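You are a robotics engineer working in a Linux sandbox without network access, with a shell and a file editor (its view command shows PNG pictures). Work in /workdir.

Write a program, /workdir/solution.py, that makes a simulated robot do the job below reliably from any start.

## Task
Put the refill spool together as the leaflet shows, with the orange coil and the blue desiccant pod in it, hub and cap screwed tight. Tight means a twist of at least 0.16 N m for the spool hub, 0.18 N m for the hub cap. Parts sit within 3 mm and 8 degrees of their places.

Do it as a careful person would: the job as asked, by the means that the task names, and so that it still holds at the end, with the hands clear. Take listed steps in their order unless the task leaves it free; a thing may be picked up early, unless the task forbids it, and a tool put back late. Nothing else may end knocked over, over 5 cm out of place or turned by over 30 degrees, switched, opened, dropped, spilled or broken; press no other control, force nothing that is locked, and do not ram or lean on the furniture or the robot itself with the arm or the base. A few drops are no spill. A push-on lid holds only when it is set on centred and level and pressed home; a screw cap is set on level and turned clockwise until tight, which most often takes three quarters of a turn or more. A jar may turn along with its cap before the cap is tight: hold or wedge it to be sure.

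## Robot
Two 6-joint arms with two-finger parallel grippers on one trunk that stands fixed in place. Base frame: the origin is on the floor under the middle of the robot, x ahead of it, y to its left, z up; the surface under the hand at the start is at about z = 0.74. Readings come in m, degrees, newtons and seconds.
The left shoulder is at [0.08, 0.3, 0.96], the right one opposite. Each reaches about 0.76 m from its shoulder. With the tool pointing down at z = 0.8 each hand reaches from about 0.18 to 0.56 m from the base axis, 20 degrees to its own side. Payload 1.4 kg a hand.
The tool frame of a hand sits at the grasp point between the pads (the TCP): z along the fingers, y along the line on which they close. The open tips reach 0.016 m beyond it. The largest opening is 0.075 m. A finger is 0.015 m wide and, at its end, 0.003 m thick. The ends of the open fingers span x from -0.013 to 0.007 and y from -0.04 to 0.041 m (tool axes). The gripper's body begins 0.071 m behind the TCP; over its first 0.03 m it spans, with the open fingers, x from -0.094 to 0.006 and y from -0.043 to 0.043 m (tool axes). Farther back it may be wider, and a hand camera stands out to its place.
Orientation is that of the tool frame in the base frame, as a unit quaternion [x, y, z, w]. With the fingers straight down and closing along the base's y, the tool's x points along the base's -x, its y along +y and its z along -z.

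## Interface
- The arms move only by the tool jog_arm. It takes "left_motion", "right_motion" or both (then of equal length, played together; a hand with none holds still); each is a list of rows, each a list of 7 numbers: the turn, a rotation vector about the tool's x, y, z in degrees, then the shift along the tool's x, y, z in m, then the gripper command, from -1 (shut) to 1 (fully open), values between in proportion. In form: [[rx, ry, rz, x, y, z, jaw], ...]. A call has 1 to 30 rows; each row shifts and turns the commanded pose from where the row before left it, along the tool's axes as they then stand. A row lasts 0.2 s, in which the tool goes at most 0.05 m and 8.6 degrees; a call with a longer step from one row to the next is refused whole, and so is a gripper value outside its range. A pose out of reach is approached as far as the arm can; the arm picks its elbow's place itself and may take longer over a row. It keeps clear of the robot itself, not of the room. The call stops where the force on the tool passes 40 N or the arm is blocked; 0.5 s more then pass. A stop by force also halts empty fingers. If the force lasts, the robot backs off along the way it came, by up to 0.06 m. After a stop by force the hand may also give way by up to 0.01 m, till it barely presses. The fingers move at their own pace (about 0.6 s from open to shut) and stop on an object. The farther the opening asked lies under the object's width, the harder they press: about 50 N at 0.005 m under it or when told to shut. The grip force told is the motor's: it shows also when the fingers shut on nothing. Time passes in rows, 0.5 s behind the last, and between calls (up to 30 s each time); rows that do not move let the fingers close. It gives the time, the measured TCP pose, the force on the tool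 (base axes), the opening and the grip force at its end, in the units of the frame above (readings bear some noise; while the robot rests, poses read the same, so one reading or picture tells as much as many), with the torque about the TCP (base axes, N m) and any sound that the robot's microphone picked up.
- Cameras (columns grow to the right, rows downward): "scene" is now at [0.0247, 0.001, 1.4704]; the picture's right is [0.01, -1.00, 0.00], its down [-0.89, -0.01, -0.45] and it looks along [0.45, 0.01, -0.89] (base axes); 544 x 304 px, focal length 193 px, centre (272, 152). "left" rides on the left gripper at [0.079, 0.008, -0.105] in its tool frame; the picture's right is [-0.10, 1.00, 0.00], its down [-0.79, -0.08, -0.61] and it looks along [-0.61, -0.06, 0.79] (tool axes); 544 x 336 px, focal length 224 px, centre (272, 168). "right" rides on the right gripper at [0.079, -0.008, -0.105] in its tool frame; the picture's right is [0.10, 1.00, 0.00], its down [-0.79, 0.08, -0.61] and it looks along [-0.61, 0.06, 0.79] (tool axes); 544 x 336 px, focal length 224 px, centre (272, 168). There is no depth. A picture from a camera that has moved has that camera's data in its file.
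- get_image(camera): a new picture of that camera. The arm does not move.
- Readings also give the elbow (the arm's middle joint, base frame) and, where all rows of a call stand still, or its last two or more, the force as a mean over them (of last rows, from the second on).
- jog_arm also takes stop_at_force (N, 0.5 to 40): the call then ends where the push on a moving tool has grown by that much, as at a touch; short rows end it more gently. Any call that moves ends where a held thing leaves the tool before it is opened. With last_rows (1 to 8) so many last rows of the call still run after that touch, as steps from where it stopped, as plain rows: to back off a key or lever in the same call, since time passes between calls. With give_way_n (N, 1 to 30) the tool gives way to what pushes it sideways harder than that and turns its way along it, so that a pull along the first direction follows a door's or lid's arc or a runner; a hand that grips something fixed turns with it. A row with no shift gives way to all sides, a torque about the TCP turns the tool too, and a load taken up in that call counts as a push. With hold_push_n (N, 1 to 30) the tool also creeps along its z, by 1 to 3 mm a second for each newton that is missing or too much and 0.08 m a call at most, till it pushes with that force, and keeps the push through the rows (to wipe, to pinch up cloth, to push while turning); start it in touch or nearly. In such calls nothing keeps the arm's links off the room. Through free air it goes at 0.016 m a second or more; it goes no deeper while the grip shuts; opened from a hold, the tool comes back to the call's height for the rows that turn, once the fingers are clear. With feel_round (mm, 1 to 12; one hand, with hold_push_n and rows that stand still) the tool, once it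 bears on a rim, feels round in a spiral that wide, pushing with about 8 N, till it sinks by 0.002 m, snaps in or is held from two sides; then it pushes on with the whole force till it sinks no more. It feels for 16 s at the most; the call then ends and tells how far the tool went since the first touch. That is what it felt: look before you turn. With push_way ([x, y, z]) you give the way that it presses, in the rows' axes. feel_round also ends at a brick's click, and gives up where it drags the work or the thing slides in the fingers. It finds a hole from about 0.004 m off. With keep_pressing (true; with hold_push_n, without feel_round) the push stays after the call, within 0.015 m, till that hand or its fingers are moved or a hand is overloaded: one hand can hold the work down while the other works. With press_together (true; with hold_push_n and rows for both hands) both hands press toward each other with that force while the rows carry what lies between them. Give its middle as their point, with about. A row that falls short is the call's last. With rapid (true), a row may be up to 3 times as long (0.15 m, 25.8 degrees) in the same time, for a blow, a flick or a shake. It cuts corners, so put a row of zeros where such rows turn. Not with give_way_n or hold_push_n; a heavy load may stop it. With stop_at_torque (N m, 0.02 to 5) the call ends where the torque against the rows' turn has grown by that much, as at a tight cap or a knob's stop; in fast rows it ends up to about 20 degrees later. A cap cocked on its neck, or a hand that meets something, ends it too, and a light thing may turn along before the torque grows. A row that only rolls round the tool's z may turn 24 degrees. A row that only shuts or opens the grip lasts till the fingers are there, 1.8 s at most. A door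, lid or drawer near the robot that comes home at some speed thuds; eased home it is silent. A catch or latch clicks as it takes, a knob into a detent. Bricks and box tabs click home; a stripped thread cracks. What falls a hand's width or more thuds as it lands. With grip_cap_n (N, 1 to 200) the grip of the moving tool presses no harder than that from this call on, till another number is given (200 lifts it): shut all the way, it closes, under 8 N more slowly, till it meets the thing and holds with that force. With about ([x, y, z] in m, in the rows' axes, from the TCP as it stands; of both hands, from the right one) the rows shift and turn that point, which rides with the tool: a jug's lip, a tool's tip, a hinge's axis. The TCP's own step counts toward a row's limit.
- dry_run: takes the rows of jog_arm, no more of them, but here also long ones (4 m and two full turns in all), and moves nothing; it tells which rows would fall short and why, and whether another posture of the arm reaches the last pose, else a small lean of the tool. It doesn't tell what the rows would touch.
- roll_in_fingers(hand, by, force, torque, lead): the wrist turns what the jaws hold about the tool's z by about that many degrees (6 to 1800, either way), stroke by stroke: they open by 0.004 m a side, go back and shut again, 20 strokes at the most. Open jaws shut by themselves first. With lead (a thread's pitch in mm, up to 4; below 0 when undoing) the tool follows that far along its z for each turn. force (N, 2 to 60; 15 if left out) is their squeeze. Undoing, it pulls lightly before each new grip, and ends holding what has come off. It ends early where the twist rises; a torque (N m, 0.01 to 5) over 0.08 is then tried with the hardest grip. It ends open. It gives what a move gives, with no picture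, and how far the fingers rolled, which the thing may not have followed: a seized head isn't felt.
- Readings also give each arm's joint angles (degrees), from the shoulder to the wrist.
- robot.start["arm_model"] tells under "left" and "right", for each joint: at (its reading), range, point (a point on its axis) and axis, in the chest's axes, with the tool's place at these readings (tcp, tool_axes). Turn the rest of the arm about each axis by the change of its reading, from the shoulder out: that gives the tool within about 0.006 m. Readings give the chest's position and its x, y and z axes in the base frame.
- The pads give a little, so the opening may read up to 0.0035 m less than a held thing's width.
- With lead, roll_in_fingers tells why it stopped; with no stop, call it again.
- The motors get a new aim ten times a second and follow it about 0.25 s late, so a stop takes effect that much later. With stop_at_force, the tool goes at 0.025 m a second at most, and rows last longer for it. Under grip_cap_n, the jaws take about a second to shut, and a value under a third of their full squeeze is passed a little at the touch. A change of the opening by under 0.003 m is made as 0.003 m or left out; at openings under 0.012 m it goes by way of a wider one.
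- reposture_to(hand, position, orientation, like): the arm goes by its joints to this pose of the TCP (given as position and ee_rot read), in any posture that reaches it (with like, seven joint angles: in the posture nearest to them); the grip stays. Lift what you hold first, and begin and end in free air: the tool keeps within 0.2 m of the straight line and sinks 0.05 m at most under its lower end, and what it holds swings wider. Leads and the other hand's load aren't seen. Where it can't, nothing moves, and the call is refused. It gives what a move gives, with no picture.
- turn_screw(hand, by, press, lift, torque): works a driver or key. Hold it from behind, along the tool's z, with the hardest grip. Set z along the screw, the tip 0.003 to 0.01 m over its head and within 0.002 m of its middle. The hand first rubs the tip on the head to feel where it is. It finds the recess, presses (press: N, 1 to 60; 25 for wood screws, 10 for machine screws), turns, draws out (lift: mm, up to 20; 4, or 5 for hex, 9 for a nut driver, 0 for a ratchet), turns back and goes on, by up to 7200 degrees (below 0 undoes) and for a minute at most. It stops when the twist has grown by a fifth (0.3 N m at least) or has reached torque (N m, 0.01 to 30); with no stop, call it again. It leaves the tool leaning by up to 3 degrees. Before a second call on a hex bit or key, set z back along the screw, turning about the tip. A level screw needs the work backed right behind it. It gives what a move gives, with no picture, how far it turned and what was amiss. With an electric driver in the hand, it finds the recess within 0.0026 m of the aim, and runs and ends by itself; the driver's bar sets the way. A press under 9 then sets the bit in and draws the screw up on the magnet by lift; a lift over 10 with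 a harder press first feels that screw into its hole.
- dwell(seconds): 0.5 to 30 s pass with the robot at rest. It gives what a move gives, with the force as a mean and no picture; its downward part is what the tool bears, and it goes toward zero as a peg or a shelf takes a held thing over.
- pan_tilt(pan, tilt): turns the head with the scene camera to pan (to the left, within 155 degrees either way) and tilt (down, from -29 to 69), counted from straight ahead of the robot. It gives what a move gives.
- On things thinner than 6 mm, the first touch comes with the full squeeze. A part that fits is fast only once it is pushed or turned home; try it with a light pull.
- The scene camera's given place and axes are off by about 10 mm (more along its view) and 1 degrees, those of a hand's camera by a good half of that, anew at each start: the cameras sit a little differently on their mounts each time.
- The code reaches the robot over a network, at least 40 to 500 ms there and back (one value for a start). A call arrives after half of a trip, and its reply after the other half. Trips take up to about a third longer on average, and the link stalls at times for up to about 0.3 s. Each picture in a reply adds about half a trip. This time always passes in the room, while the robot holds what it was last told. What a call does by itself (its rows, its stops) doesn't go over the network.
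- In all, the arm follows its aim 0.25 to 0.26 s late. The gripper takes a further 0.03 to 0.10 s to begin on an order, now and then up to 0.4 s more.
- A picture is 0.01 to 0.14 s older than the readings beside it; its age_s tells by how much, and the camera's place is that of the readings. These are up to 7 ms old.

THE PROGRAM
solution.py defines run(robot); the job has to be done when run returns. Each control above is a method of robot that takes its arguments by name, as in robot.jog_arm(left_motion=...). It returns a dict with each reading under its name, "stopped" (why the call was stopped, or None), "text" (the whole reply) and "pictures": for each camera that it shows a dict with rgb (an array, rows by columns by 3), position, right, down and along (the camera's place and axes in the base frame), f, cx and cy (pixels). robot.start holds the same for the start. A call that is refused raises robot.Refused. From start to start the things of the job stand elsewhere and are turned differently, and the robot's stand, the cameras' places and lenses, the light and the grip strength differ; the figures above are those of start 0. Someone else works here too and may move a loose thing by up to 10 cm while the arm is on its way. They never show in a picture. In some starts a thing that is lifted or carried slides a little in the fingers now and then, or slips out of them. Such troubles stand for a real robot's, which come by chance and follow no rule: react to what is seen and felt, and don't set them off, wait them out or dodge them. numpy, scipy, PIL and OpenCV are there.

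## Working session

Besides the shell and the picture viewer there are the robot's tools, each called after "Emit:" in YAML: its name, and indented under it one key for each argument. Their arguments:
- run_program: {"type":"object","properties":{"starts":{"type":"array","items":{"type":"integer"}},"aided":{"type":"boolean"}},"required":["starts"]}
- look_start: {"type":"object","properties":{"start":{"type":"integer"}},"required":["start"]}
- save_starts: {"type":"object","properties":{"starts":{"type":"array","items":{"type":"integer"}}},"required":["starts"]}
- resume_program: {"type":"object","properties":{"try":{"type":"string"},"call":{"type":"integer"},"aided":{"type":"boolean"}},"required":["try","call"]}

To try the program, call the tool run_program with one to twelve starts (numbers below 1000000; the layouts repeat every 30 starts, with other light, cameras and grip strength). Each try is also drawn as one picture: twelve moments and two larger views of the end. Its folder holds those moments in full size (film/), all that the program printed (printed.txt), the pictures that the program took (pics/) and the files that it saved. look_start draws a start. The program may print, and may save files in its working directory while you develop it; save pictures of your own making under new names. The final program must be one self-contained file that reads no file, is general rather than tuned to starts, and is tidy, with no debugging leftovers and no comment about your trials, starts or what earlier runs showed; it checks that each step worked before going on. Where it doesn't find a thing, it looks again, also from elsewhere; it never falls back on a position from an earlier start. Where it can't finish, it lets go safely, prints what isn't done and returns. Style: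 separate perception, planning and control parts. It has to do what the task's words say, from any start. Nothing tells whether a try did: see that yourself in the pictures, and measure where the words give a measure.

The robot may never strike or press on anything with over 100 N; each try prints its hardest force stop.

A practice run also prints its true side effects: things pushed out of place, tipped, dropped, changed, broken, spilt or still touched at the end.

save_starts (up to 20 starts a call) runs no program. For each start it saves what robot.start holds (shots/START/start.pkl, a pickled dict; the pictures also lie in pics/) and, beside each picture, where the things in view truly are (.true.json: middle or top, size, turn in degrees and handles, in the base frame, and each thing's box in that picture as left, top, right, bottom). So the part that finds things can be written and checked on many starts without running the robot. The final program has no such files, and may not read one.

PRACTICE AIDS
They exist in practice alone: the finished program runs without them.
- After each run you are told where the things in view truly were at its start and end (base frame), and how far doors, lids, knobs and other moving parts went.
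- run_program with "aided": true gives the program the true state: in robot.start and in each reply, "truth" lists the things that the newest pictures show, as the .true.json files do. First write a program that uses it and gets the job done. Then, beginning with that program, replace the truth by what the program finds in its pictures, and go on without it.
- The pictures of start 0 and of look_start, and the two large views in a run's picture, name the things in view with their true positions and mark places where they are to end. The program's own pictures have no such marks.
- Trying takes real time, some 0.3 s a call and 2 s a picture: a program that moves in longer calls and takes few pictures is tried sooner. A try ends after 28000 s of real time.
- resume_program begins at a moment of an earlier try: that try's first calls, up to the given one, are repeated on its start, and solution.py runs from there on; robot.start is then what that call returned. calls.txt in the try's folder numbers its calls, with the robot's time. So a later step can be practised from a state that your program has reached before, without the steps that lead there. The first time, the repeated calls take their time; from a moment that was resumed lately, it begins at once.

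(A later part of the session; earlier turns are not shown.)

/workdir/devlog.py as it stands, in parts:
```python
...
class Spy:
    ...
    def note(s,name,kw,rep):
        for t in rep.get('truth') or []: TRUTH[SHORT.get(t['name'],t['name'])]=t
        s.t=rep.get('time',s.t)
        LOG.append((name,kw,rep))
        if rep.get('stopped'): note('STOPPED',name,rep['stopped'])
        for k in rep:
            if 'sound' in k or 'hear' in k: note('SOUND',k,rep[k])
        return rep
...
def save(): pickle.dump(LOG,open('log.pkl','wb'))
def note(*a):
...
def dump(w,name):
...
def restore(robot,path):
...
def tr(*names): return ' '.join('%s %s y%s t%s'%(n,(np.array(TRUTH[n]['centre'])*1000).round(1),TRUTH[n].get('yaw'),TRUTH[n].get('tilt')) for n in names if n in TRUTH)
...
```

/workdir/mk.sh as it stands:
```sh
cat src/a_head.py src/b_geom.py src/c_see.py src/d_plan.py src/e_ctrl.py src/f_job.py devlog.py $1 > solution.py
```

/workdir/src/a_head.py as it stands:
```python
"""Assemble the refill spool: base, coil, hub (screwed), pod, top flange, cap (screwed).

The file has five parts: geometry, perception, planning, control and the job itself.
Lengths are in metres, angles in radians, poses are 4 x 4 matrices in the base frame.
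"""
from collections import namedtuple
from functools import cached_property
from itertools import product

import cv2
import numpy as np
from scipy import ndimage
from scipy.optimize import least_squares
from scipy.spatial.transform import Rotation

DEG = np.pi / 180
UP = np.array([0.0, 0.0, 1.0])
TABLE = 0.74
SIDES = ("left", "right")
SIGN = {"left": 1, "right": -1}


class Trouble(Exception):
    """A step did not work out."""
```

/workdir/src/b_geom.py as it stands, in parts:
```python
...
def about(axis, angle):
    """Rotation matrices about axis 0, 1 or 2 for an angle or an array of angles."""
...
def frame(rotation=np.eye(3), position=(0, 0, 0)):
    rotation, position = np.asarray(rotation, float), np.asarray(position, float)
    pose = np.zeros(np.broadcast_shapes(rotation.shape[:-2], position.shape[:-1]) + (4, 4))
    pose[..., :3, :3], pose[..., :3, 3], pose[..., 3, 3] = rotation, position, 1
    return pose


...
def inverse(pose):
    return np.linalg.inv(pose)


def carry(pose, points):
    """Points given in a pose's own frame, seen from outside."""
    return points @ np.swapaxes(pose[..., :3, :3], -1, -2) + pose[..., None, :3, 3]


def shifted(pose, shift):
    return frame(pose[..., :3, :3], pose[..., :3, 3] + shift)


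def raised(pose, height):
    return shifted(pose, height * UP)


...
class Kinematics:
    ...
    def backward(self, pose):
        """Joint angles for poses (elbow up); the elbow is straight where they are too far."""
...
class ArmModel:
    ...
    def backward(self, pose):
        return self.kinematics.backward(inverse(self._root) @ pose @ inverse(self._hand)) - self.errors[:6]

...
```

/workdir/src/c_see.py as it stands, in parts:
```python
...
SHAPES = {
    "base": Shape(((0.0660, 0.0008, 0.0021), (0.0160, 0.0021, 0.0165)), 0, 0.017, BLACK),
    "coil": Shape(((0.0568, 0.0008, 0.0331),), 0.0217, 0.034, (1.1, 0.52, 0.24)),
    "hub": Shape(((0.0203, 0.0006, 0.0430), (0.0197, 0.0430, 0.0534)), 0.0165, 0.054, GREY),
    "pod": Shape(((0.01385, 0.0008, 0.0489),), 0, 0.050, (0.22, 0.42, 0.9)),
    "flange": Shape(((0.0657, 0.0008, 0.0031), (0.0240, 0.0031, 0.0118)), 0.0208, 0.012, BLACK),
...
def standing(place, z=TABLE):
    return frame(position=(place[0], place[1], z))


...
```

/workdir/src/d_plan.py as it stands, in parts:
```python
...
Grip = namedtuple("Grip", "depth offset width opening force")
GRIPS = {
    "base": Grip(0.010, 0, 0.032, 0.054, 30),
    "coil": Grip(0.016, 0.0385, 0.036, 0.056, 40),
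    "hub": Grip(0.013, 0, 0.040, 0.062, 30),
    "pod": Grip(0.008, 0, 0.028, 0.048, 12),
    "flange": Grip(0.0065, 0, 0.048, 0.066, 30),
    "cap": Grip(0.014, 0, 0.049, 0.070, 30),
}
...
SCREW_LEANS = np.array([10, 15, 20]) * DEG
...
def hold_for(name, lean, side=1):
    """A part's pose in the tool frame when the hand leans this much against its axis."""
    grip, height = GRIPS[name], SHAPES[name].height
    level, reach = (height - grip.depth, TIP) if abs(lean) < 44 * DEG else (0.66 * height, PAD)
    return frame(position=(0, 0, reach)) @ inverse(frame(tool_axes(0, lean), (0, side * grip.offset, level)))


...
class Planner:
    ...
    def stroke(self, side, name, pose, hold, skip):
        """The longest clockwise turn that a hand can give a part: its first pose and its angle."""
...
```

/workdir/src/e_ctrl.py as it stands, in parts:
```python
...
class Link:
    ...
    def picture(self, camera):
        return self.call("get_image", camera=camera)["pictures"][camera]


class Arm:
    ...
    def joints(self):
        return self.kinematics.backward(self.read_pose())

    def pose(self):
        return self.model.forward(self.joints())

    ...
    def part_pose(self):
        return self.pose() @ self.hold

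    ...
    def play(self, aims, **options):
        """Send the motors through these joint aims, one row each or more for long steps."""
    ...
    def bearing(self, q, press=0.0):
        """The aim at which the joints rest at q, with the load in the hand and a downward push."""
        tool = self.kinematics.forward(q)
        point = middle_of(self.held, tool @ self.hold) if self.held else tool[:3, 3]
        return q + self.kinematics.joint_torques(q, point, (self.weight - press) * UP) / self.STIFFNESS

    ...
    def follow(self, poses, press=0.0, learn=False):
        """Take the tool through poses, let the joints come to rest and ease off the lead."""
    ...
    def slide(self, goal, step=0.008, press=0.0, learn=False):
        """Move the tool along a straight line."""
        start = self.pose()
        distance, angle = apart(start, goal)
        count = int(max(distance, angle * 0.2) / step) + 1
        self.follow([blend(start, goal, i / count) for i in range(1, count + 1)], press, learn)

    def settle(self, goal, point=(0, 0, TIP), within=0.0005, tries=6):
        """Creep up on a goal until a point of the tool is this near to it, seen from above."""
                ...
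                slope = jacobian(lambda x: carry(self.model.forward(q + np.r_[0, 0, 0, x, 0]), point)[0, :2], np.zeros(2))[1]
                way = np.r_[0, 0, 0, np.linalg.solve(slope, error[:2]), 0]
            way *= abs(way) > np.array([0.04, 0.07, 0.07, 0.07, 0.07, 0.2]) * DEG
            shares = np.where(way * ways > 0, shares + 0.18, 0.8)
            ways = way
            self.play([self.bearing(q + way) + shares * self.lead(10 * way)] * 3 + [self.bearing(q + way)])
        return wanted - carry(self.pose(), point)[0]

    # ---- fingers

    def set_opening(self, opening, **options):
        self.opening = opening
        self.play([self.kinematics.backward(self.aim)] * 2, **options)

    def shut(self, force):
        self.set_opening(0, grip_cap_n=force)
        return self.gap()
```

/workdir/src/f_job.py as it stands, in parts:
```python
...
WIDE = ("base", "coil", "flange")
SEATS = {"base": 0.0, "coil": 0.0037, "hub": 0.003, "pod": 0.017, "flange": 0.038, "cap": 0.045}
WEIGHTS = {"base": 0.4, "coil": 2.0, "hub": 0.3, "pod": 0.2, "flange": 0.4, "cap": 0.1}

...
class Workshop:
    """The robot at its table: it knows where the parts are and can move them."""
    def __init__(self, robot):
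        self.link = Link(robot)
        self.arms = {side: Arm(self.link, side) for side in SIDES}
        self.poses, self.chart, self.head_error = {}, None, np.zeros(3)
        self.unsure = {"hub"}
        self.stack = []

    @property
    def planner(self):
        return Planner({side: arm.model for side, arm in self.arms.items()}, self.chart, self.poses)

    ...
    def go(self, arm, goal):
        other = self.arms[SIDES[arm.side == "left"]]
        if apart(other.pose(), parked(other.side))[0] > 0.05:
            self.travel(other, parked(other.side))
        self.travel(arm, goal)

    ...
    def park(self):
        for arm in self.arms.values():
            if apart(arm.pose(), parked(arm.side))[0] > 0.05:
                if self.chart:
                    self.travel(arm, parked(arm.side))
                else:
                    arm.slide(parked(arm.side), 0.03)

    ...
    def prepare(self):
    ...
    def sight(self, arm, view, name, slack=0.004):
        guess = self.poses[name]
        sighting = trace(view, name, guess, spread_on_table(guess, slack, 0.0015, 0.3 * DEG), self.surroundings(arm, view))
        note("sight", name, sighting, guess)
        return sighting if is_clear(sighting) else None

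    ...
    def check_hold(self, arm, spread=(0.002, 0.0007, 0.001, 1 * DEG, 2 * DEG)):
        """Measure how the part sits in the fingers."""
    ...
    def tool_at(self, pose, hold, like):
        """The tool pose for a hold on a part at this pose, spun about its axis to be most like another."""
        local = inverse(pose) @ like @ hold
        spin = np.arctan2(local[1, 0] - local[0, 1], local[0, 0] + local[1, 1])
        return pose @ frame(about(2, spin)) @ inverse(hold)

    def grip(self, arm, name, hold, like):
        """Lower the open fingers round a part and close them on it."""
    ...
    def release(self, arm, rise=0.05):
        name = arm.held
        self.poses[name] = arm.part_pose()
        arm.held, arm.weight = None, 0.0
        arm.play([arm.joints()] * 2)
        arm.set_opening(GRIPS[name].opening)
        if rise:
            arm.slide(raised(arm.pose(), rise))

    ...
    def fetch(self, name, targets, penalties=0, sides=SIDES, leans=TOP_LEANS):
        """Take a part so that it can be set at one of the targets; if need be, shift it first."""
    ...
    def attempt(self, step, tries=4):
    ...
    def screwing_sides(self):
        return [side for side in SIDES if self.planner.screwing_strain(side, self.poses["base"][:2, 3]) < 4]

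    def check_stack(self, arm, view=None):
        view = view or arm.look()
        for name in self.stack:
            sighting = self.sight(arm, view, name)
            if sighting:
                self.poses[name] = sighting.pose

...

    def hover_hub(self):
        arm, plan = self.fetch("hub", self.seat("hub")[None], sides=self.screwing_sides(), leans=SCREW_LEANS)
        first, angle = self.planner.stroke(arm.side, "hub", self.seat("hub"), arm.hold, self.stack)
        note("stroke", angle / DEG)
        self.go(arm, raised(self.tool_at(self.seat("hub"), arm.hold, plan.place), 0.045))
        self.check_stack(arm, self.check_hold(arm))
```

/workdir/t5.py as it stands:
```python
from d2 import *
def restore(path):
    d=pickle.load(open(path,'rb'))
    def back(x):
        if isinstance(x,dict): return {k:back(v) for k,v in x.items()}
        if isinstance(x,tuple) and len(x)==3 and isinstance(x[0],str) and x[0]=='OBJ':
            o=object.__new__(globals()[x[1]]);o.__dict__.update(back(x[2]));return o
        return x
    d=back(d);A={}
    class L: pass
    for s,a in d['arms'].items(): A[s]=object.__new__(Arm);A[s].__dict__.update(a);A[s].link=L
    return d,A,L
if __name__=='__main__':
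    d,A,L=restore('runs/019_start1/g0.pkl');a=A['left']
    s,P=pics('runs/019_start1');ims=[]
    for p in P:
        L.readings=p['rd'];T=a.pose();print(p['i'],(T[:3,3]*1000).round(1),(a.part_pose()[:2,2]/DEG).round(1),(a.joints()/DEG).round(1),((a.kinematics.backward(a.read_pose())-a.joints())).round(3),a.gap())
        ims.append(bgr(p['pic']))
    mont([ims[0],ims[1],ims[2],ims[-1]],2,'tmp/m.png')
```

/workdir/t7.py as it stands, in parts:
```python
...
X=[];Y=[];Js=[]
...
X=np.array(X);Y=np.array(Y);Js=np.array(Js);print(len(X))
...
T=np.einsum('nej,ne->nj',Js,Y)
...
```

```bash
cd /workdir; sed -i '/^sig=/,$d' t7.py; cat >> t7.py <<'E'
sig=np.array([.5]*3+[.025]*3)
def fit(M,tag):
    Am=np.concatenate([M*X[:,None,:],M],2)/sig[None,:,None]
    k=np.linalg.lstsq(Am.reshape(-1,12),(Y/sig).ravel(),rcond=None)[0]
    print(tag,k[:6].round(1),k[6:].round(2),((Am@k)*sig-Y).std(0).round(3))
M=[]
for J in Js:
    F=np.linalg.pinv(J[:3].T);M.append(np.vstack([F,np.linalg.pinv(J[3:].T)@(np.eye(6)-J[:3].T@F)]))
fit(np.array(M),'seq')
for lf,lt in ((0.001,1),(.001,2),(.001,3),(.001,5),(.05,2),(.1,2)):
    lam=np.diag(np.repeat([lf,lt],3)**2);fit(np.array([np.linalg.solve(J@J.T+lam,J) for J in Js]),(lf,lt))
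for wj in (2,4,8):
  for lt in (0.5,1,2,4,8):
    W=np.diag([1,1,1,wj,wj,wj])**2.;lam=np.diag(np.repeat([0.001,lt],3)**2);fit(np.array([np.linalg.solve(J@W@J.T+lam,J@W) for J in Js]),('w',wj,lt))
E
python3 t7.py
```

```text
174
seq [34.  66.9 78.   5.6  9.3 11.2] [ 0.09 -0.07  0.34  0.06  0.02 -0.  ] [1.261 0.9   1.709 0.077 0.075 0.042]
(0.001, 1) [32.2 57.  54.3 -4.1 15.  12.2] [0.04 0.19 0.61 0.18 0.02 0.01] [1.425 0.951 1.822 0.09  0.102 0.043]
(0.001, 2) [53.1 67.6 80.3  7.  38.5 31. ] [ 0.09 -0.03  0.43  0.05 -0.02 -0.02] [1.254 0.951 1.623 0.068 0.067 0.039]
(0.001, 3) [60.  68.5 84.1  7.6 57.5 56.9] [ 0.17 -0.05  0.43  0.01 -0.15 -0.13] [1.275 1.041 1.617 0.069 0.065 0.037]
(0.001, 5) [ 33.9  67.6  87.5   3.5  49.9 115. ] [ 0.39 -0.04  0.44 -0.   -0.73 -0.64] [1.247 1.023 1.566 0.08  0.074 0.036]
(0.05, 2) [54.2 70.  82.7  4.9 38.9 31.3] [ 0.09 -0.05  0.42  0.02 -0.01 -0.02] [1.246 0.94  1.604 0.069 0.067 0.038]
(0.1, 2) [57.3 76.6 89.1 -2.3 39.9 32.1] [ 0.09 -0.11  0.43 -0.06 -0.01 -0.01] [1.246 0.922 1.58  0.071 0.066 0.038]
('w', 2, 0.5) [14.9 34.7 24.9 -7.9  5.4  5.3] [ 0.04  0.45  0.68  0.19  0.02 -0.  ] [1.557 0.986 3.475 0.134 0.16  0.058]
('w', 2, 1) [22.3 52.5 46.4 -6.   9.1  6.7] [ 0.05  0.24  0.63  0.19  0.02 -0.  ] [1.559 1.    1.959 0.105 0.122 0.048]
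('w', 2, 2) [50.1 67.3 80.1  4.4 19.5 12.5] [ 0.08 -0.04  0.4   0.12  0.03  0.  ] [1.416 0.971 1.184 0.071 0.078 0.035]
('w', 2, 4) [115.1  64.8 108.4   3.   28.6  30.7] [ 0.24 -0.04  0.26  0.11 -0.06 -0.03] [1.482 1.084 1.063 0.068 0.07  0.033]
('w', 2, 8) [ 44.   57.6 133.7  -3.3  16.7  75.7] [ 0.68 -0.04  0.3   0.08 -0.37 -0.24] [1.426 1.028 1.011 0.082 0.078 0.036]
('w', 4, 0.5) [13.7 33.1 23.7 -7.6  5.   4.9] [ 0.04  0.44  0.67  0.19  0.02 -0.  ] [1.558 0.985 3.627 0.137 0.163 0.059]
('w', 4, 1) [19.  50.5 43.8 -6.4  7.4  5.2] [ 0.05  0.25  0.62  0.19  0.02 -0.  ] [1.611 1.019 2.089 0.111 0.129 0.053]
('w', 4, 2) [40.9 66.7 76.   3.2 13.9  6.9] [ 0.08 -0.03  0.42  0.13  0.03 -0.  ] [1.558 1.029 1.092 0.074 0.082 0.036]
('w', 4, 4) [149.8  65.2  98.9   4.6  17.4  12.4] [ 0.21 -0.03  0.29  0.13  0.02 -0.  ] [1.681 1.147 0.975 0.065 0.069 0.032]
('w', 4, 8) [239.9  58.9 115.2   2.5  12.1  29.6] [ 0.83 -0.    0.31  0.14 -0.11 -0.04] [1.692 1.146 0.96  0.076 0.075 0.033]
('w', 8, 0.5) [13.4 32.7 23.4 -7.6  4.8  4.8] [ 0.04  0.44  0.66  0.19  0.02 -0.01] [1.559 0.985 3.667 0.137 0.164 0.06 ]
('w', 8, 1) [18.1 49.9 43.  -6.5  6.9  4.8] [ 0.05  0.25  0.62  0.19  0.02 -0.  ] [1.626 1.024 2.132 0.113 0.131 0.054]
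('w', 8, 2) [37.7 66.5 74.5  2.9 12.2  5.4] [ 0.07 -0.04  0.42  0.13  0.03 -0.  ] [1.606 1.049 1.079 0.075 0.083 0.038]
('w', 8, 4) [148.6  66.4  93.1   4.9  13.3   6.9] [ 0.19 -0.05  0.3   0.12  0.03 -0.  ] [1.748 1.169 0.971 0.065 0.069 0.034]
('w', 8, 8) [372.7  63.3  99.5   4.1   8.   12.2] [ 0.87 -0.02  0.29  0.14 -0.02 -0.01] [1.77  1.181 0.973 0.074 0.074 0.033]
```

```bash
cd /workdir; cat >> devlog.py <<'E'
def twist(arm,press):
    q=arm.joints();a=arm.kinematics.backward(arm.aim);T=arm.pose();c=frame(position=arm.part_pose()[:3,3])
    dq=(arm.model.backward(c@frame(about(2,-1e-3))@inverse(c)@T)-q)/1e-3
    return ((a-arm.bearing(q,press))*arm.STIFFNESS*dq)[3:].sum()
def spun(arm,a):
    c=frame(position=arm.pose()@arm.hold@[0,0,.045,1]).astype(float) if 0 else frame(position=carry(arm.part_pose(),np.array([[0,0,SHAPES[arm.held].height-.008]]))[0])
    return c@frame(about(2,a))@inverse(c)@arm.pose()
E
cat > exp10.py <<'E'
def run(robot):
    w=restore(robot,'/workdir/runs/017_start1/s1.pkl');arm=w.arms['left']
    def st(tag,pic=False):
        if pic: w.link.picture('left')
        p=arm.part_pose();T=TRUTH
        note(tag,((p-seat)[:3,3]*1000).round(),'q6 %.0f'%(arm.joints()[5]/DEG),'%.2f'%twist(arm,F),w.link.readings['left_wrist_torque'][2],*([(np.array(T['hub']['centre'])*1000).round(),T['base']['yaw'],(T['base']['yaw']-T['hub']['yaw'])%360] if pic else []))
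    try:
        seat=w.seat('hub');hold=hold_for('hub',15*DEG);n=0;F=12
        GRIPS['hub']=GRIPS['hub']._replace(force=60)
        for s in range(8):
            w.release(arm,0);w.poses['hub']=standing(seat[:2,3],TABLE+.008)
            first,angle=w.planner.stroke('left','hub',w.poses['hub'],hold,w.stack)
            now=w.tool_at(w.poses['hub'],hold,arm.pose());back=(arm.model.backward(first)[5]-arm.joints()[5])
            arm.follow([now@hold@frame(about(2,a))@inverse(hold) for a in np.linspace(0,back,28)[1:]])
            w.grip(arm,'hub',hold,first);st('grip',1);dump(w,'g%d'%s)
            for f in (F*.6,F,F): arm.play([arm.bearing(arm.joints(),f)]*2)
            while arm.joints()[5]>-85*DEG and n<10:
                hard=n>0 or twist(arm,F)>.26;n+=hard
                arm.follow([spun(arm,-a*DEG) for a in ((3,6) if hard else (5,10,15,20,25,30))],press=F);st('turn',hard)
            if n>=10: break
    except Exception: note(traceback.format_exc())
    finally: save()
E
sed -i 's/c=frame(position=arm.pose()@arm.hold@\[0,0,.045,1\]).astype(float) if 0 else /c=/' devlog.py; sh mk.sh exp10.py
```

```text
(no output)
```

Emit:
resume_program:
  try: "017_start1"
  call: 143
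  aided: true

```text
start 1: the program ran to its end; ended at 500 s after 94 calls; force stops 0; side effects: sp hub is still touched; picture: runs/020_start1/film.png
truly, at the start (base frame, m): spool base middle [0.336, 0.128, 0.748], turned 176.0 degrees; filament coil middle [0.497, 0.165, 0.757], turned -78.0 degrees; desiccant pod middle [0.41, -0.136, 0.765], turned -91.0 degrees; top flange middle [0.436, -0.269, 0.746], turned -23.0 degrees; spool hub middle [0.335, 0.283, 0.76], turned -92.0 degrees; hub cap middle [0.311, -0.12, 0.75], turned 58.0 degrees
truly, at the end (base frame, m): spool base middle [0.311, 0.135, 0.748], turned 128.0 degrees; filament coil middle [0.311, 0.136, 0.761], turned -136.0 degrees; desiccant pod middle [0.41, -0.136, 0.765], turned -91.0 degrees; top flange middle [0.436, -0.269, 0.746], turned -23.0 degrees; spool hub middle [0.311, 0.135, 0.775], turned -11.0 degrees; hub cap middle [0.311, -0.12, 0.75], turned 58.0 degrees; spool leaflet middle [0.688, -0.061, 0.873], turned -93.0 degrees
```

```bash
cd /workdir; cat $(ls -d runs/* | tail -1)/out.txt
```

```text
9 337s grip hub [ 0.29  0.59 -0.93] 0.0393 53.1
10 337s grip [ 0. -0.  5.] q6 96 0.04 -0.05 [336. 127. 779.] 176.0 229.0
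10 337s DUMP g0
14 344s turn [-3.  0.  3.] q6 65 0.15 0.06
15 347s turn [-3. -0.  3.] q6 36 0.18 0.04
16 350s turn [-3.  0.  2.] q6 7 0.17 0.06
17 352s turn [-4.  1.  3.] q6 -22 0.14 0.1
18 355s turn [-3.  1.  3.] q6 -51 0.19 0.1
19 358s turn [-3.  2.  2.] q6 -82 0.14 0.08
20 361s turn [-3.  2.  2.] q6 -112 0.13 0.06
28 379s grip hub [ 0.38  0.8  -0.83] 0.0393 53.4
29 379s grip [0. 0. 5.] q6 96 0.11 -0.03 [335. 127. 777.] 175.0 72.0
29 379s DUMP g1
33 386s turn [-3. -0.  3.] q6 66 0.15 0.05
34 389s turn [-4. -1.  3.] q6 36 0.15 0.05
35 392s turn [-4. -1.  3.] q6 7 0.14 0.1
36 394s turn [-5. -1.  3.] q6 -21 0.18 0.08
37 397s turn [-4.  0.  3.] q6 -51 0.16 0.06
38 400s turn [-4.  0.  2.] q6 -81 0.20 0.07
39 403s turn [-4.  1.  2.] q6 -111 0.19 0.11
48 423s grip hub [0.05 0.57 0.38] 0.0393 52.4
49 423s grip [-0.  0.  5.] q6 96 0.03 -0.02 [335. 126. 776.] 175.0 275.0
49 423s DUMP g2
53 430s turn [-3. -1.  3.] q6 66 0.16 0.05
54 433s turn [-2. -1.  3.] q6 36 0.19 0.05
55 435s turn [-3. -1.  3.] q6 7 0.14 0.1
56 438s turn [-4. -2.  3.] q6 -22 0.17 0.02
57 441s turn [-4. -1.  2.] q6 -51 0.21 0.06
58 444s turn [-5. -0.  2.] q6 -82 0.15 0.07
59 447s turn [-5. -0.  2.] q6 -111 0.26 0.12
69 468s grip hub [ 3.51 -1.71  2.19] 0.0394 53.0
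70 468s grip [0. 0. 5.] q6 96 0.05 0.0 [332. 127. 775.] 175.0 118.0
70 468s DUMP g3
74 475s turn [-5. -1.  3.] q6 67 0.35 0.25
76 477s turn [-8. -1.  3.] q6 62 0.32 0.24 [327. 129. 775.] 154.0 130.0
78 480s turn [-11.  -1.   3.] q6 58 0.36 0.19 [325. 130. 775.] 150.0 130.0
80 482s turn [-15.  -1.   3.] q6 53 0.31 0.23 [321. 130. 775.] 146.0 130.0
82 485s turn [-17.  -1.   3.] q6 49 0.38 0.17 [319. 131. 775.] 143.0 131.0
84 487s turn [-20.  -0.   3.] q6 46 0.43 0.25 [317. 132. 775.] 139.0 131.0
86 490s turn [-22.   1.   3.] q6 42 0.40 0.26 [315. 133. 775.] 135.0 131.0
88 492s turn [-23.   2.   3.] q6 38 0.41 0.3 [313. 134. 775.] 133.0 133.0
90 495s turn [-25.   3.   3.] q6 34 0.43 0.33 [311. 135. 775.] 129.0 133.0
92 497s turn [-26.   3.   3.] q6 30 0.43 0.33 [311. 135. 775.] 128.0 135.0
94 500s turn [-26.   2.   3.] q6 27 0.51 0.29 [311. 135. 775.] 128.0 139.0
```

```bash
cd /workdir; cat > exp10.py <<'E'
def run(robot):
    w=restore(robot,'/workdir/runs/020_start1/g3.pkl');arm=w.arms['left']
    def st(tag,pic=False):
        if pic: w.link.picture('left')
        p=arm.part_pose();T=TRUTH
        note(tag,((p-seat)[:3,3]*1000).round(),'q6 %.0f'%(arm.joints()[5]/DEG),'%.2f'%twist(arm,F),w.link.readings['left_wrist_torque'][2],w.link.readings['left_contact_force'],*([(np.array(T['hub']['centre'])*1000).round(),T['base']['yaw'],(T['base']['yaw']-T['hub']['yaw'])%360] if pic else []))
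    try:
        seat=w.seat('hub');F=28
        for f in (10,18,24,F,F): arm.play([arm.bearing(arm.joints(),f)]*2)
        st('pressed',1)
        path=[spun(arm,-a*DEG) for a in np.arange(4,120,4)]
        for p in path[:20]:
            arm.follow([p],press=F);st('turn',1)
    except Exception: note(traceback.format_exc())
    finally: save()
E
sh mk.sh exp10.py; grep -n "" runs/020_start1/calls.txt | sed -n '211,215p'
```

```text
211:211 466.6 s jog_arm
212:212 468.0 s jog_arm
213:213 468.4 s get_image
214:214 469.8 s jog_arm
215:215 470.9 s jog_arm
```

Emit:
resume_program:
  try: "020_start1"
  call: 213
  aided: true

```text
start 1: the program ran to its end; ended at 518 s after 46 calls; force stops 0; side effects: sp hub is still touched; picture: runs/021_start1/film.png
truly, at the start (base frame, m): spool base middle [0.336, 0.128, 0.748], turned 176.0 degrees; filament coil middle [0.497, 0.165, 0.757], turned -78.0 degrees; desiccant pod middle [0.41, -0.136, 0.765], turned -91.0 degrees; top flange middle [0.436, -0.269, 0.746], turned -23.0 degrees; spool hub middle [0.335, 0.283, 0.76], turned -92.0 degrees; hub cap middle [0.311, -0.12, 0.75], turned 58.0 degrees
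truly, at the end (base frame, m): spool base middle [0.328, 0.131, 0.748], turned 129.0 degrees; filament coil middle [0.328, 0.132, 0.761], turned -135.0 degrees; desiccant pod middle [0.41, -0.136, 0.765], turned -91.0 degrees; top flange middle [0.436, -0.269, 0.746], turned -23.0 degrees; spool hub middle [0.328, 0.131, 0.775], turned -10.0 degrees; hub cap middle [0.311, -0.12, 0.75], turned 58.0 degrees; spool leaflet middle [0.688, -0.061, 0.873], turned -93.0 degrees
```

```bash
cd /workdir; cat $(ls -d runs/* | tail -1)/out.txt
```

```text
6 475s pressed [-8.  0. -1.] q6 96 -0.01 -0.05 [2.8, -2.0, 26.8] [332. 128. 775.] 175.0 118.0
8 477s turn [-8.  0. -1.] q6 93 0.18 0.13 [1.7, -0.4, 25.9] [332. 128. 775.] 174.0 120.0
10 479s turn [-8. -0. -1.] q6 89 0.32 0.14 [1.9, -1.7, 26.3] [332. 128. 775.] 174.0 124.0
12 481s turn [-10.   1.  -3.] q6 85 0.29 0.18 [-0.1, 0.0, 24.9] [332. 128. 775.] 174.0 127.0
14 483s turn [-10.  -0.  -2.] q6 82 0.46 0.24 [1.2, -0.8, 25.4] [332. 128. 775.] 174.0 131.0
16 485s turn [-10.  -1.  -2.] q6 77 0.41 0.3 [2.1, -2.7, 26.8] [331. 128. 775.] 174.0 135.0
18 487s turn [-11.  -0.  -3.] q6 73 0.40 0.25 [1.0, -0.9, 25.3] [331. 128. 775.] 173.0 138.0
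20 489s turn [-11.   0.  -3.] q6 70 0.65 0.49 [0.5, -1.5, 25.4] [331. 128. 775.] 172.0 139.0
22 492s turn [-11.  -0.  -4.] q6 66 0.53 0.39 [-0.5, 0.3, 24.1] [331. 128. 775.] 171.0 139.0
24 494s turn [-11.   0.  -3.] q6 62 0.64 0.42 [1.5, -1.9, 23.9] [330. 129. 775.] 168.0 139.0
26 496s turn [-12.   1.  -3.] q6 57 0.51 0.43 [1.2, -1.5, 23.3] [330. 130. 775.] 166.0 139.0
28 498s turn [-13.   1.  -3.] q6 53 0.52 0.35 [1.8, -1.7, 23.9] [329. 130. 775.] 162.0 139.0
30 500s turn [-14.   2.  -4.] q6 50 0.56 0.46 [1.9, -1.2, 21.9] [328. 131. 775.] 160.0 139.0
32 502s turn [-15.   2.  -4.] q6 46 0.58 0.43 [1.2, -2.1, 23.2] [328. 131. 775.] 157.0 139.0
34 504s turn [-15.   3.  -4.] q6 41 0.45 0.4 [-0.4, -1.8, 23.4] [327. 132. 775.] 153.0 139.0
36 506s turn [-15.   3.  -4.] q6 37 0.47 0.4 [0.0, -0.6, 22.6] [328. 132. 775.] 149.0 139.0
38 509s turn [-15.   3.  -4.] q6 33 0.47 0.43 [0.1, -0.9, 21.5] [328. 131. 775.] 145.0 139.0
40 511s turn [-15.   3.  -4.] q6 29 0.42 0.39 [1.5, -2.0, 23.5] [329. 131. 775.] 141.0 139.0
42 513s turn [-15.   3.  -4.] q6 25 0.46 0.41 [0.0, -1.6, 21.7] [328. 131. 775.] 137.0 139.0
44 515s turn [-16.   3.  -4.] q6 21 0.47 0.4 [1.2, -2.4, 22.4] [328. 131. 775.] 133.0 139.0
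46 517s turn [-17.   3.  -4.] q6 17 0.46 0.43 [0.3, -2.8, 22.1] [328. 131. 775.] 129.0 139.0
```

```bash
cd /workdir; python3 - <<'E'
s=open('src/e_ctrl.py').read()
s=s.replace('''    # ---- fingers
''','''    def bear_down(self, *forces):
        """Change the push on what the tool rests on, step by step so that none acts sideways."""
        for force in forces:
            self.play([self.bearing(self.joints(), force)] * 2)

    def orbit(self, centre, angles):
        """The tool's poses on its way round the upright line through a point."""
        return frame(about(2, angles), centre) @ shifted(self.pose(), -centre)

    def twist(self, press):
        """The clockwise torque on the held part, friction included, by the wrist's lag and as read."""
        q = self.joints()
        way = (self.model.backward(self.orbit(self.part_pose()[:3, 3], -0.01)) - q) / 0.01
        torques = self.STIFFNESS * (self.kinematics.backward(self.aim) - self.bearing(q, press))
        return (torques[3:] @ way[3:] + self.link.readings[self.side + "_wrist_torque"][2]) / 2

    # ---- fingers
''')
open('src/e_ctrl.py','w').write(s)

s=open('src/d_plan.py').read()
s=s.replace('"hub": Grip(0.013, 0, 0.040, 0.062, 30)','"hub": Grip(0.015, 0, 0.040, 0.062, 60)').replace('"cap": Grip(0.014, 0, 0.049, 0.070, 30)','"cap": Grip(0.013, 0, 0.049, 0.070, 60)').replace('"pod": Grip(0.008,','"pod": Grip(0.010,')
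open('src/d_plan.py','w').write(s)

s=open('src/f_job.py').read()
s=s.replace('"hub": 0.003, "pod": 0.017, "flange": 0.038, "cap": 0.045}','"hub": 0.008, "pod": 0.017, "flange": 0.038, "cap": 0.050}')
s=s.replace('''        self.stack = []
''','''        self.stack, self.idle_twists = [], {side: [] for side in SIDES}
''')
a=s.index('    def hover_hub(self)')
s=s[:a]+'''    def insert(self, name, rim, end, **reach):
        """Fetch a part and lower it past a rim of the stack, until its bottom is at the height end."""
        arm, plan = self.fetch(name, self.seat(name)[None], **reach)
        like = plan.place

        def tool(height, offset=(0, 0)):
            return self.tool_at(standing(self.poses["base"][:2, 3] + offset, TABLE + height), arm.hold, like)

        self.go(arm, tool(max(rim, self.stack_top()) + 0.015))
        for offset in TRIAL_OFFSETS:
            self.check_stack(arm, self.check_hold(arm))
            arm.slide(tool(rim + 0.005, offset), 0.004)
            error = arm.settle(tool(rim + 0.004, offset), arm.hold[:3, 3])
            arm.slide(tool(rim - 0.010, offset), 0.002)
            depth = TABLE + rim - arm.part_pose()[2, 3]
            note("insert", name, offset, error * 1000, depth * 1000, tr(name, "base"))
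            if depth > 0.004:
                break
            arm.slide(tool(max(rim, self.stack_top()) + 0.008, offset), 0.004)
        else:
            raise Trouble(f"the {name} does not go in")
        arm.slide(tool(end, offset), 0.003)
        note("in", name, (arm.part_pose()[2, 3] - TABLE) * 1000)
        self.stack.append(name)
        return arm

    def stack_top(self):
        return max(SEATS[name] + SHAPES[name].height for name in self.stack)

    def take_anew(self, arm, name):
        """Let go of a screwed part, swing the hand back and grip again; tells the turn now possible."""
        hold = hold_for(name, SCREW_LEANS[1])
        if arm.held:
            self.release(arm, 0)
        self.poses[name] = raised(self.seat(name), 0.002)
        first, angle = self.planner.stroke(arm.side, name, self.poses[name], hold, self.stack)
        back = arm.model.backward(first)[5] - arm.joints()[5]
        now = self.tool_at(self.poses[name], hold, arm.pose()) @ hold
        arm.follow(now @ frame(about(2, np.linspace(0, back, 25)[1:])) @ inverse(hold))
        self.check_stack(arm)
        self.poses[name] = raised(self.seat(name), 0.002)
        self.grip(arm, name, hold, first)
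        return angle

    def screw(self, arm, name):
        """Turn a part clockwise until the twist shows that it is tight."""
        first, angle = self.planner.stroke(arm.side, name, self.seat(name), arm.hold, self.stack)
        angle += arm.joints()[5] - arm.model.backward(first)[5]
        idle, snug = self.idle_twists[arm.side], False
        for _ in range(9):
            if not snug:
                snug, angle = self.run_down(arm, angle, idle)
            if snug and angle > 45 * DEG:
                if self.tighten(arm, angle, np.median(idle)):
                    self.release(arm)
                    return self.check_stack(arm)
                snug = False
            angle = self.take_anew(arm, name)
        raise Trouble(f"the {name} does not get tight")

    def run_down(self, arm, angle, idle):
        """Turn under a light push until the thread resists; tells if it did and the turn left."""
        arm.bear_down(7, LIGHT_PRESS, LIGHT_PRESS)
        path = arm.orbit(arm.part_pose()[:3, 3], -np.arange(5 * DEG, angle + 0.01, 5 * DEG))
        for done in range(0, len(path), 5):
            arm.follow(path[done:done + 5], LIGHT_PRESS)
            twist = arm.twist(LIGHT_PRESS)
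            note("run", arm.joints()[5] / DEG, twist, (arm.part_pose()[2, 3] - TABLE) * 1000)
            if len(idle) > 2 and twist > np.median(idle) + 0.09:
                return True, angle - (done + 5) * 5 * DEG
            idle.append(twist)
        return False, 0.0

    def tighten(self, arm, angle, idle):
        """Push so hard that the table holds the base, and turn on in small steps."""
        arm.bear_down(*np.array([0.5, 0.7, 0.9, 1, 1]) * FIRM_PRESS)
        twists = []
        for pose in arm.orbit(arm.part_pose()[:3, 3], -np.arange(4 * DEG, min(angle, 70 * DEG), 4 * DEG)):
            arm.follow([pose], FIRM_PRESS)
            twists.append(arm.twist(FIRM_PRESS) - idle)
            self.link.picture(arm.side); note("tight", twists[-1], tr(arm.held, "base"))
            if twists[-1] > 0.4 or sum(twist > 0.24 for twist in twists) >= 3:
                return True
        return False

    def fit_hub(self):
        self.screw(self.insert("hub", 0.038, 0.010, sides=self.screwing_sides(), leans=SCREW_LEANS), "hub")

    def place_pod(self):
        arm = self.insert("pod", 0.062, 0.026)
        self.release(arm)
        self.poses["pod"] = self.seat("pod")
        self.check_stack(arm)

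    def place_flange(self):
        arm = self.insert("flange", 0.062, 0.036)
        self.release(arm)
        self.poses["flange"] = self.seat("flange")
        self.check_stack(arm)

    def fit_cap(self):
        self.screw(self.insert("cap", 0.062, 0.052, sides=self.screwing_sides(), leans=SCREW_LEANS), "cap")


'''
s=s.replace('''WEIGHTS = {''','''TRIAL_OFFSETS = np.vstack([np.zeros(2)] + [radius * about(2, np.arange(count) * 2 * np.pi / count)[:, :2, 0]
                                           for radius, count in ((0.0015, 5), (0.003, 7))])
LIGHT_PRESS, FIRM_PRESS = 13.0, 27.0
WEIGHTS = {''')
s=s.replace('''        name = arm.held
        self.poses[name] = arm.part_pose()
        arm.held, arm.weight = None, 0.0
        arm.play([arm.joints()] * 2)
''','''        name, arm.weight = arm.held, 0.0
        arm.bear_down(*(8, 0) * (name in ("hub", "cap") and name in self.stack), 0)
        self.poses[name], arm.held = arm.part_pose(), None
''')
s=s.replace('''        for name in self.stack:
            sighting = self.sight(arm, view, name)
''','''        for name in self.stack:
            sighting = name != arm.held and self.sight(arm, view, name)
''')
s=s.replace('''        self.stack.append(name)
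        return arm
''','''        self.stack.append(name)
        arm.weight = 0.0
        return arm
''')
open('src/f_job.py','w').write(s)
E
sed -i '/^def twist/,$d' devlog.py
cat > exp9.py <<'E'
def run(robot):
    w=Workshop(Spy(robot))
    try:
        w.prepare();note({n:((p[:2,3]-TRUTH[n]['centre'][:2])*1000).round() for n,p in w.poses.items()})
        for step in (w.place_base,w.place_coil,w.fit_hub,w.place_pod,w.place_flange,w.fit_cap): w.attempt(step);dump(w,step.__name__)
        w.park()
    except Exception: note(traceback.format_exc())
    finally: save()
E
sh mk.sh exp9.py
```

```text
(no output)
```

Emit:
run_program:
  starts: [1]
  aided: true

```text
start 1: the program ran to its end; ended at 743 s after 357 calls; force stops 0; side effects: none; picture: runs/022_start1/film.png
truly, at the start (base frame, m): spool base middle [0.336, 0.128, 0.748], turned 176.0 degrees; filament coil middle [0.497, 0.165, 0.757], turned -78.0 degrees; desiccant pod middle [0.41, -0.136, 0.765], turned -91.0 degrees; top flange middle [0.436, -0.269, 0.746], turned -23.0 degrees; spool hub middle [0.335, 0.283, 0.76], turned -92.0 degrees; hub cap middle [0.311, -0.12, 0.75], turned 58.0 degrees
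truly, at the end (base frame, m): spool base middle [0.331, 0.128, 0.748], turned 173.0 degrees; filament coil middle [0.332, 0.128, 0.761], turned -92.0 degrees; desiccant pod middle [0.41, -0.136, 0.765], turned -91.0 degrees; top flange middle [0.436, -0.269, 0.746], turned -23.0 degrees; spool hub middle [0.331, 0.128, 0.775], turned 35.0 degrees; hub cap middle [0.311, -0.12, 0.75], turned 58.0 degrees; spool leaflet middle [0.688, -0.061, 0.873], turned -93.0 degrees
```

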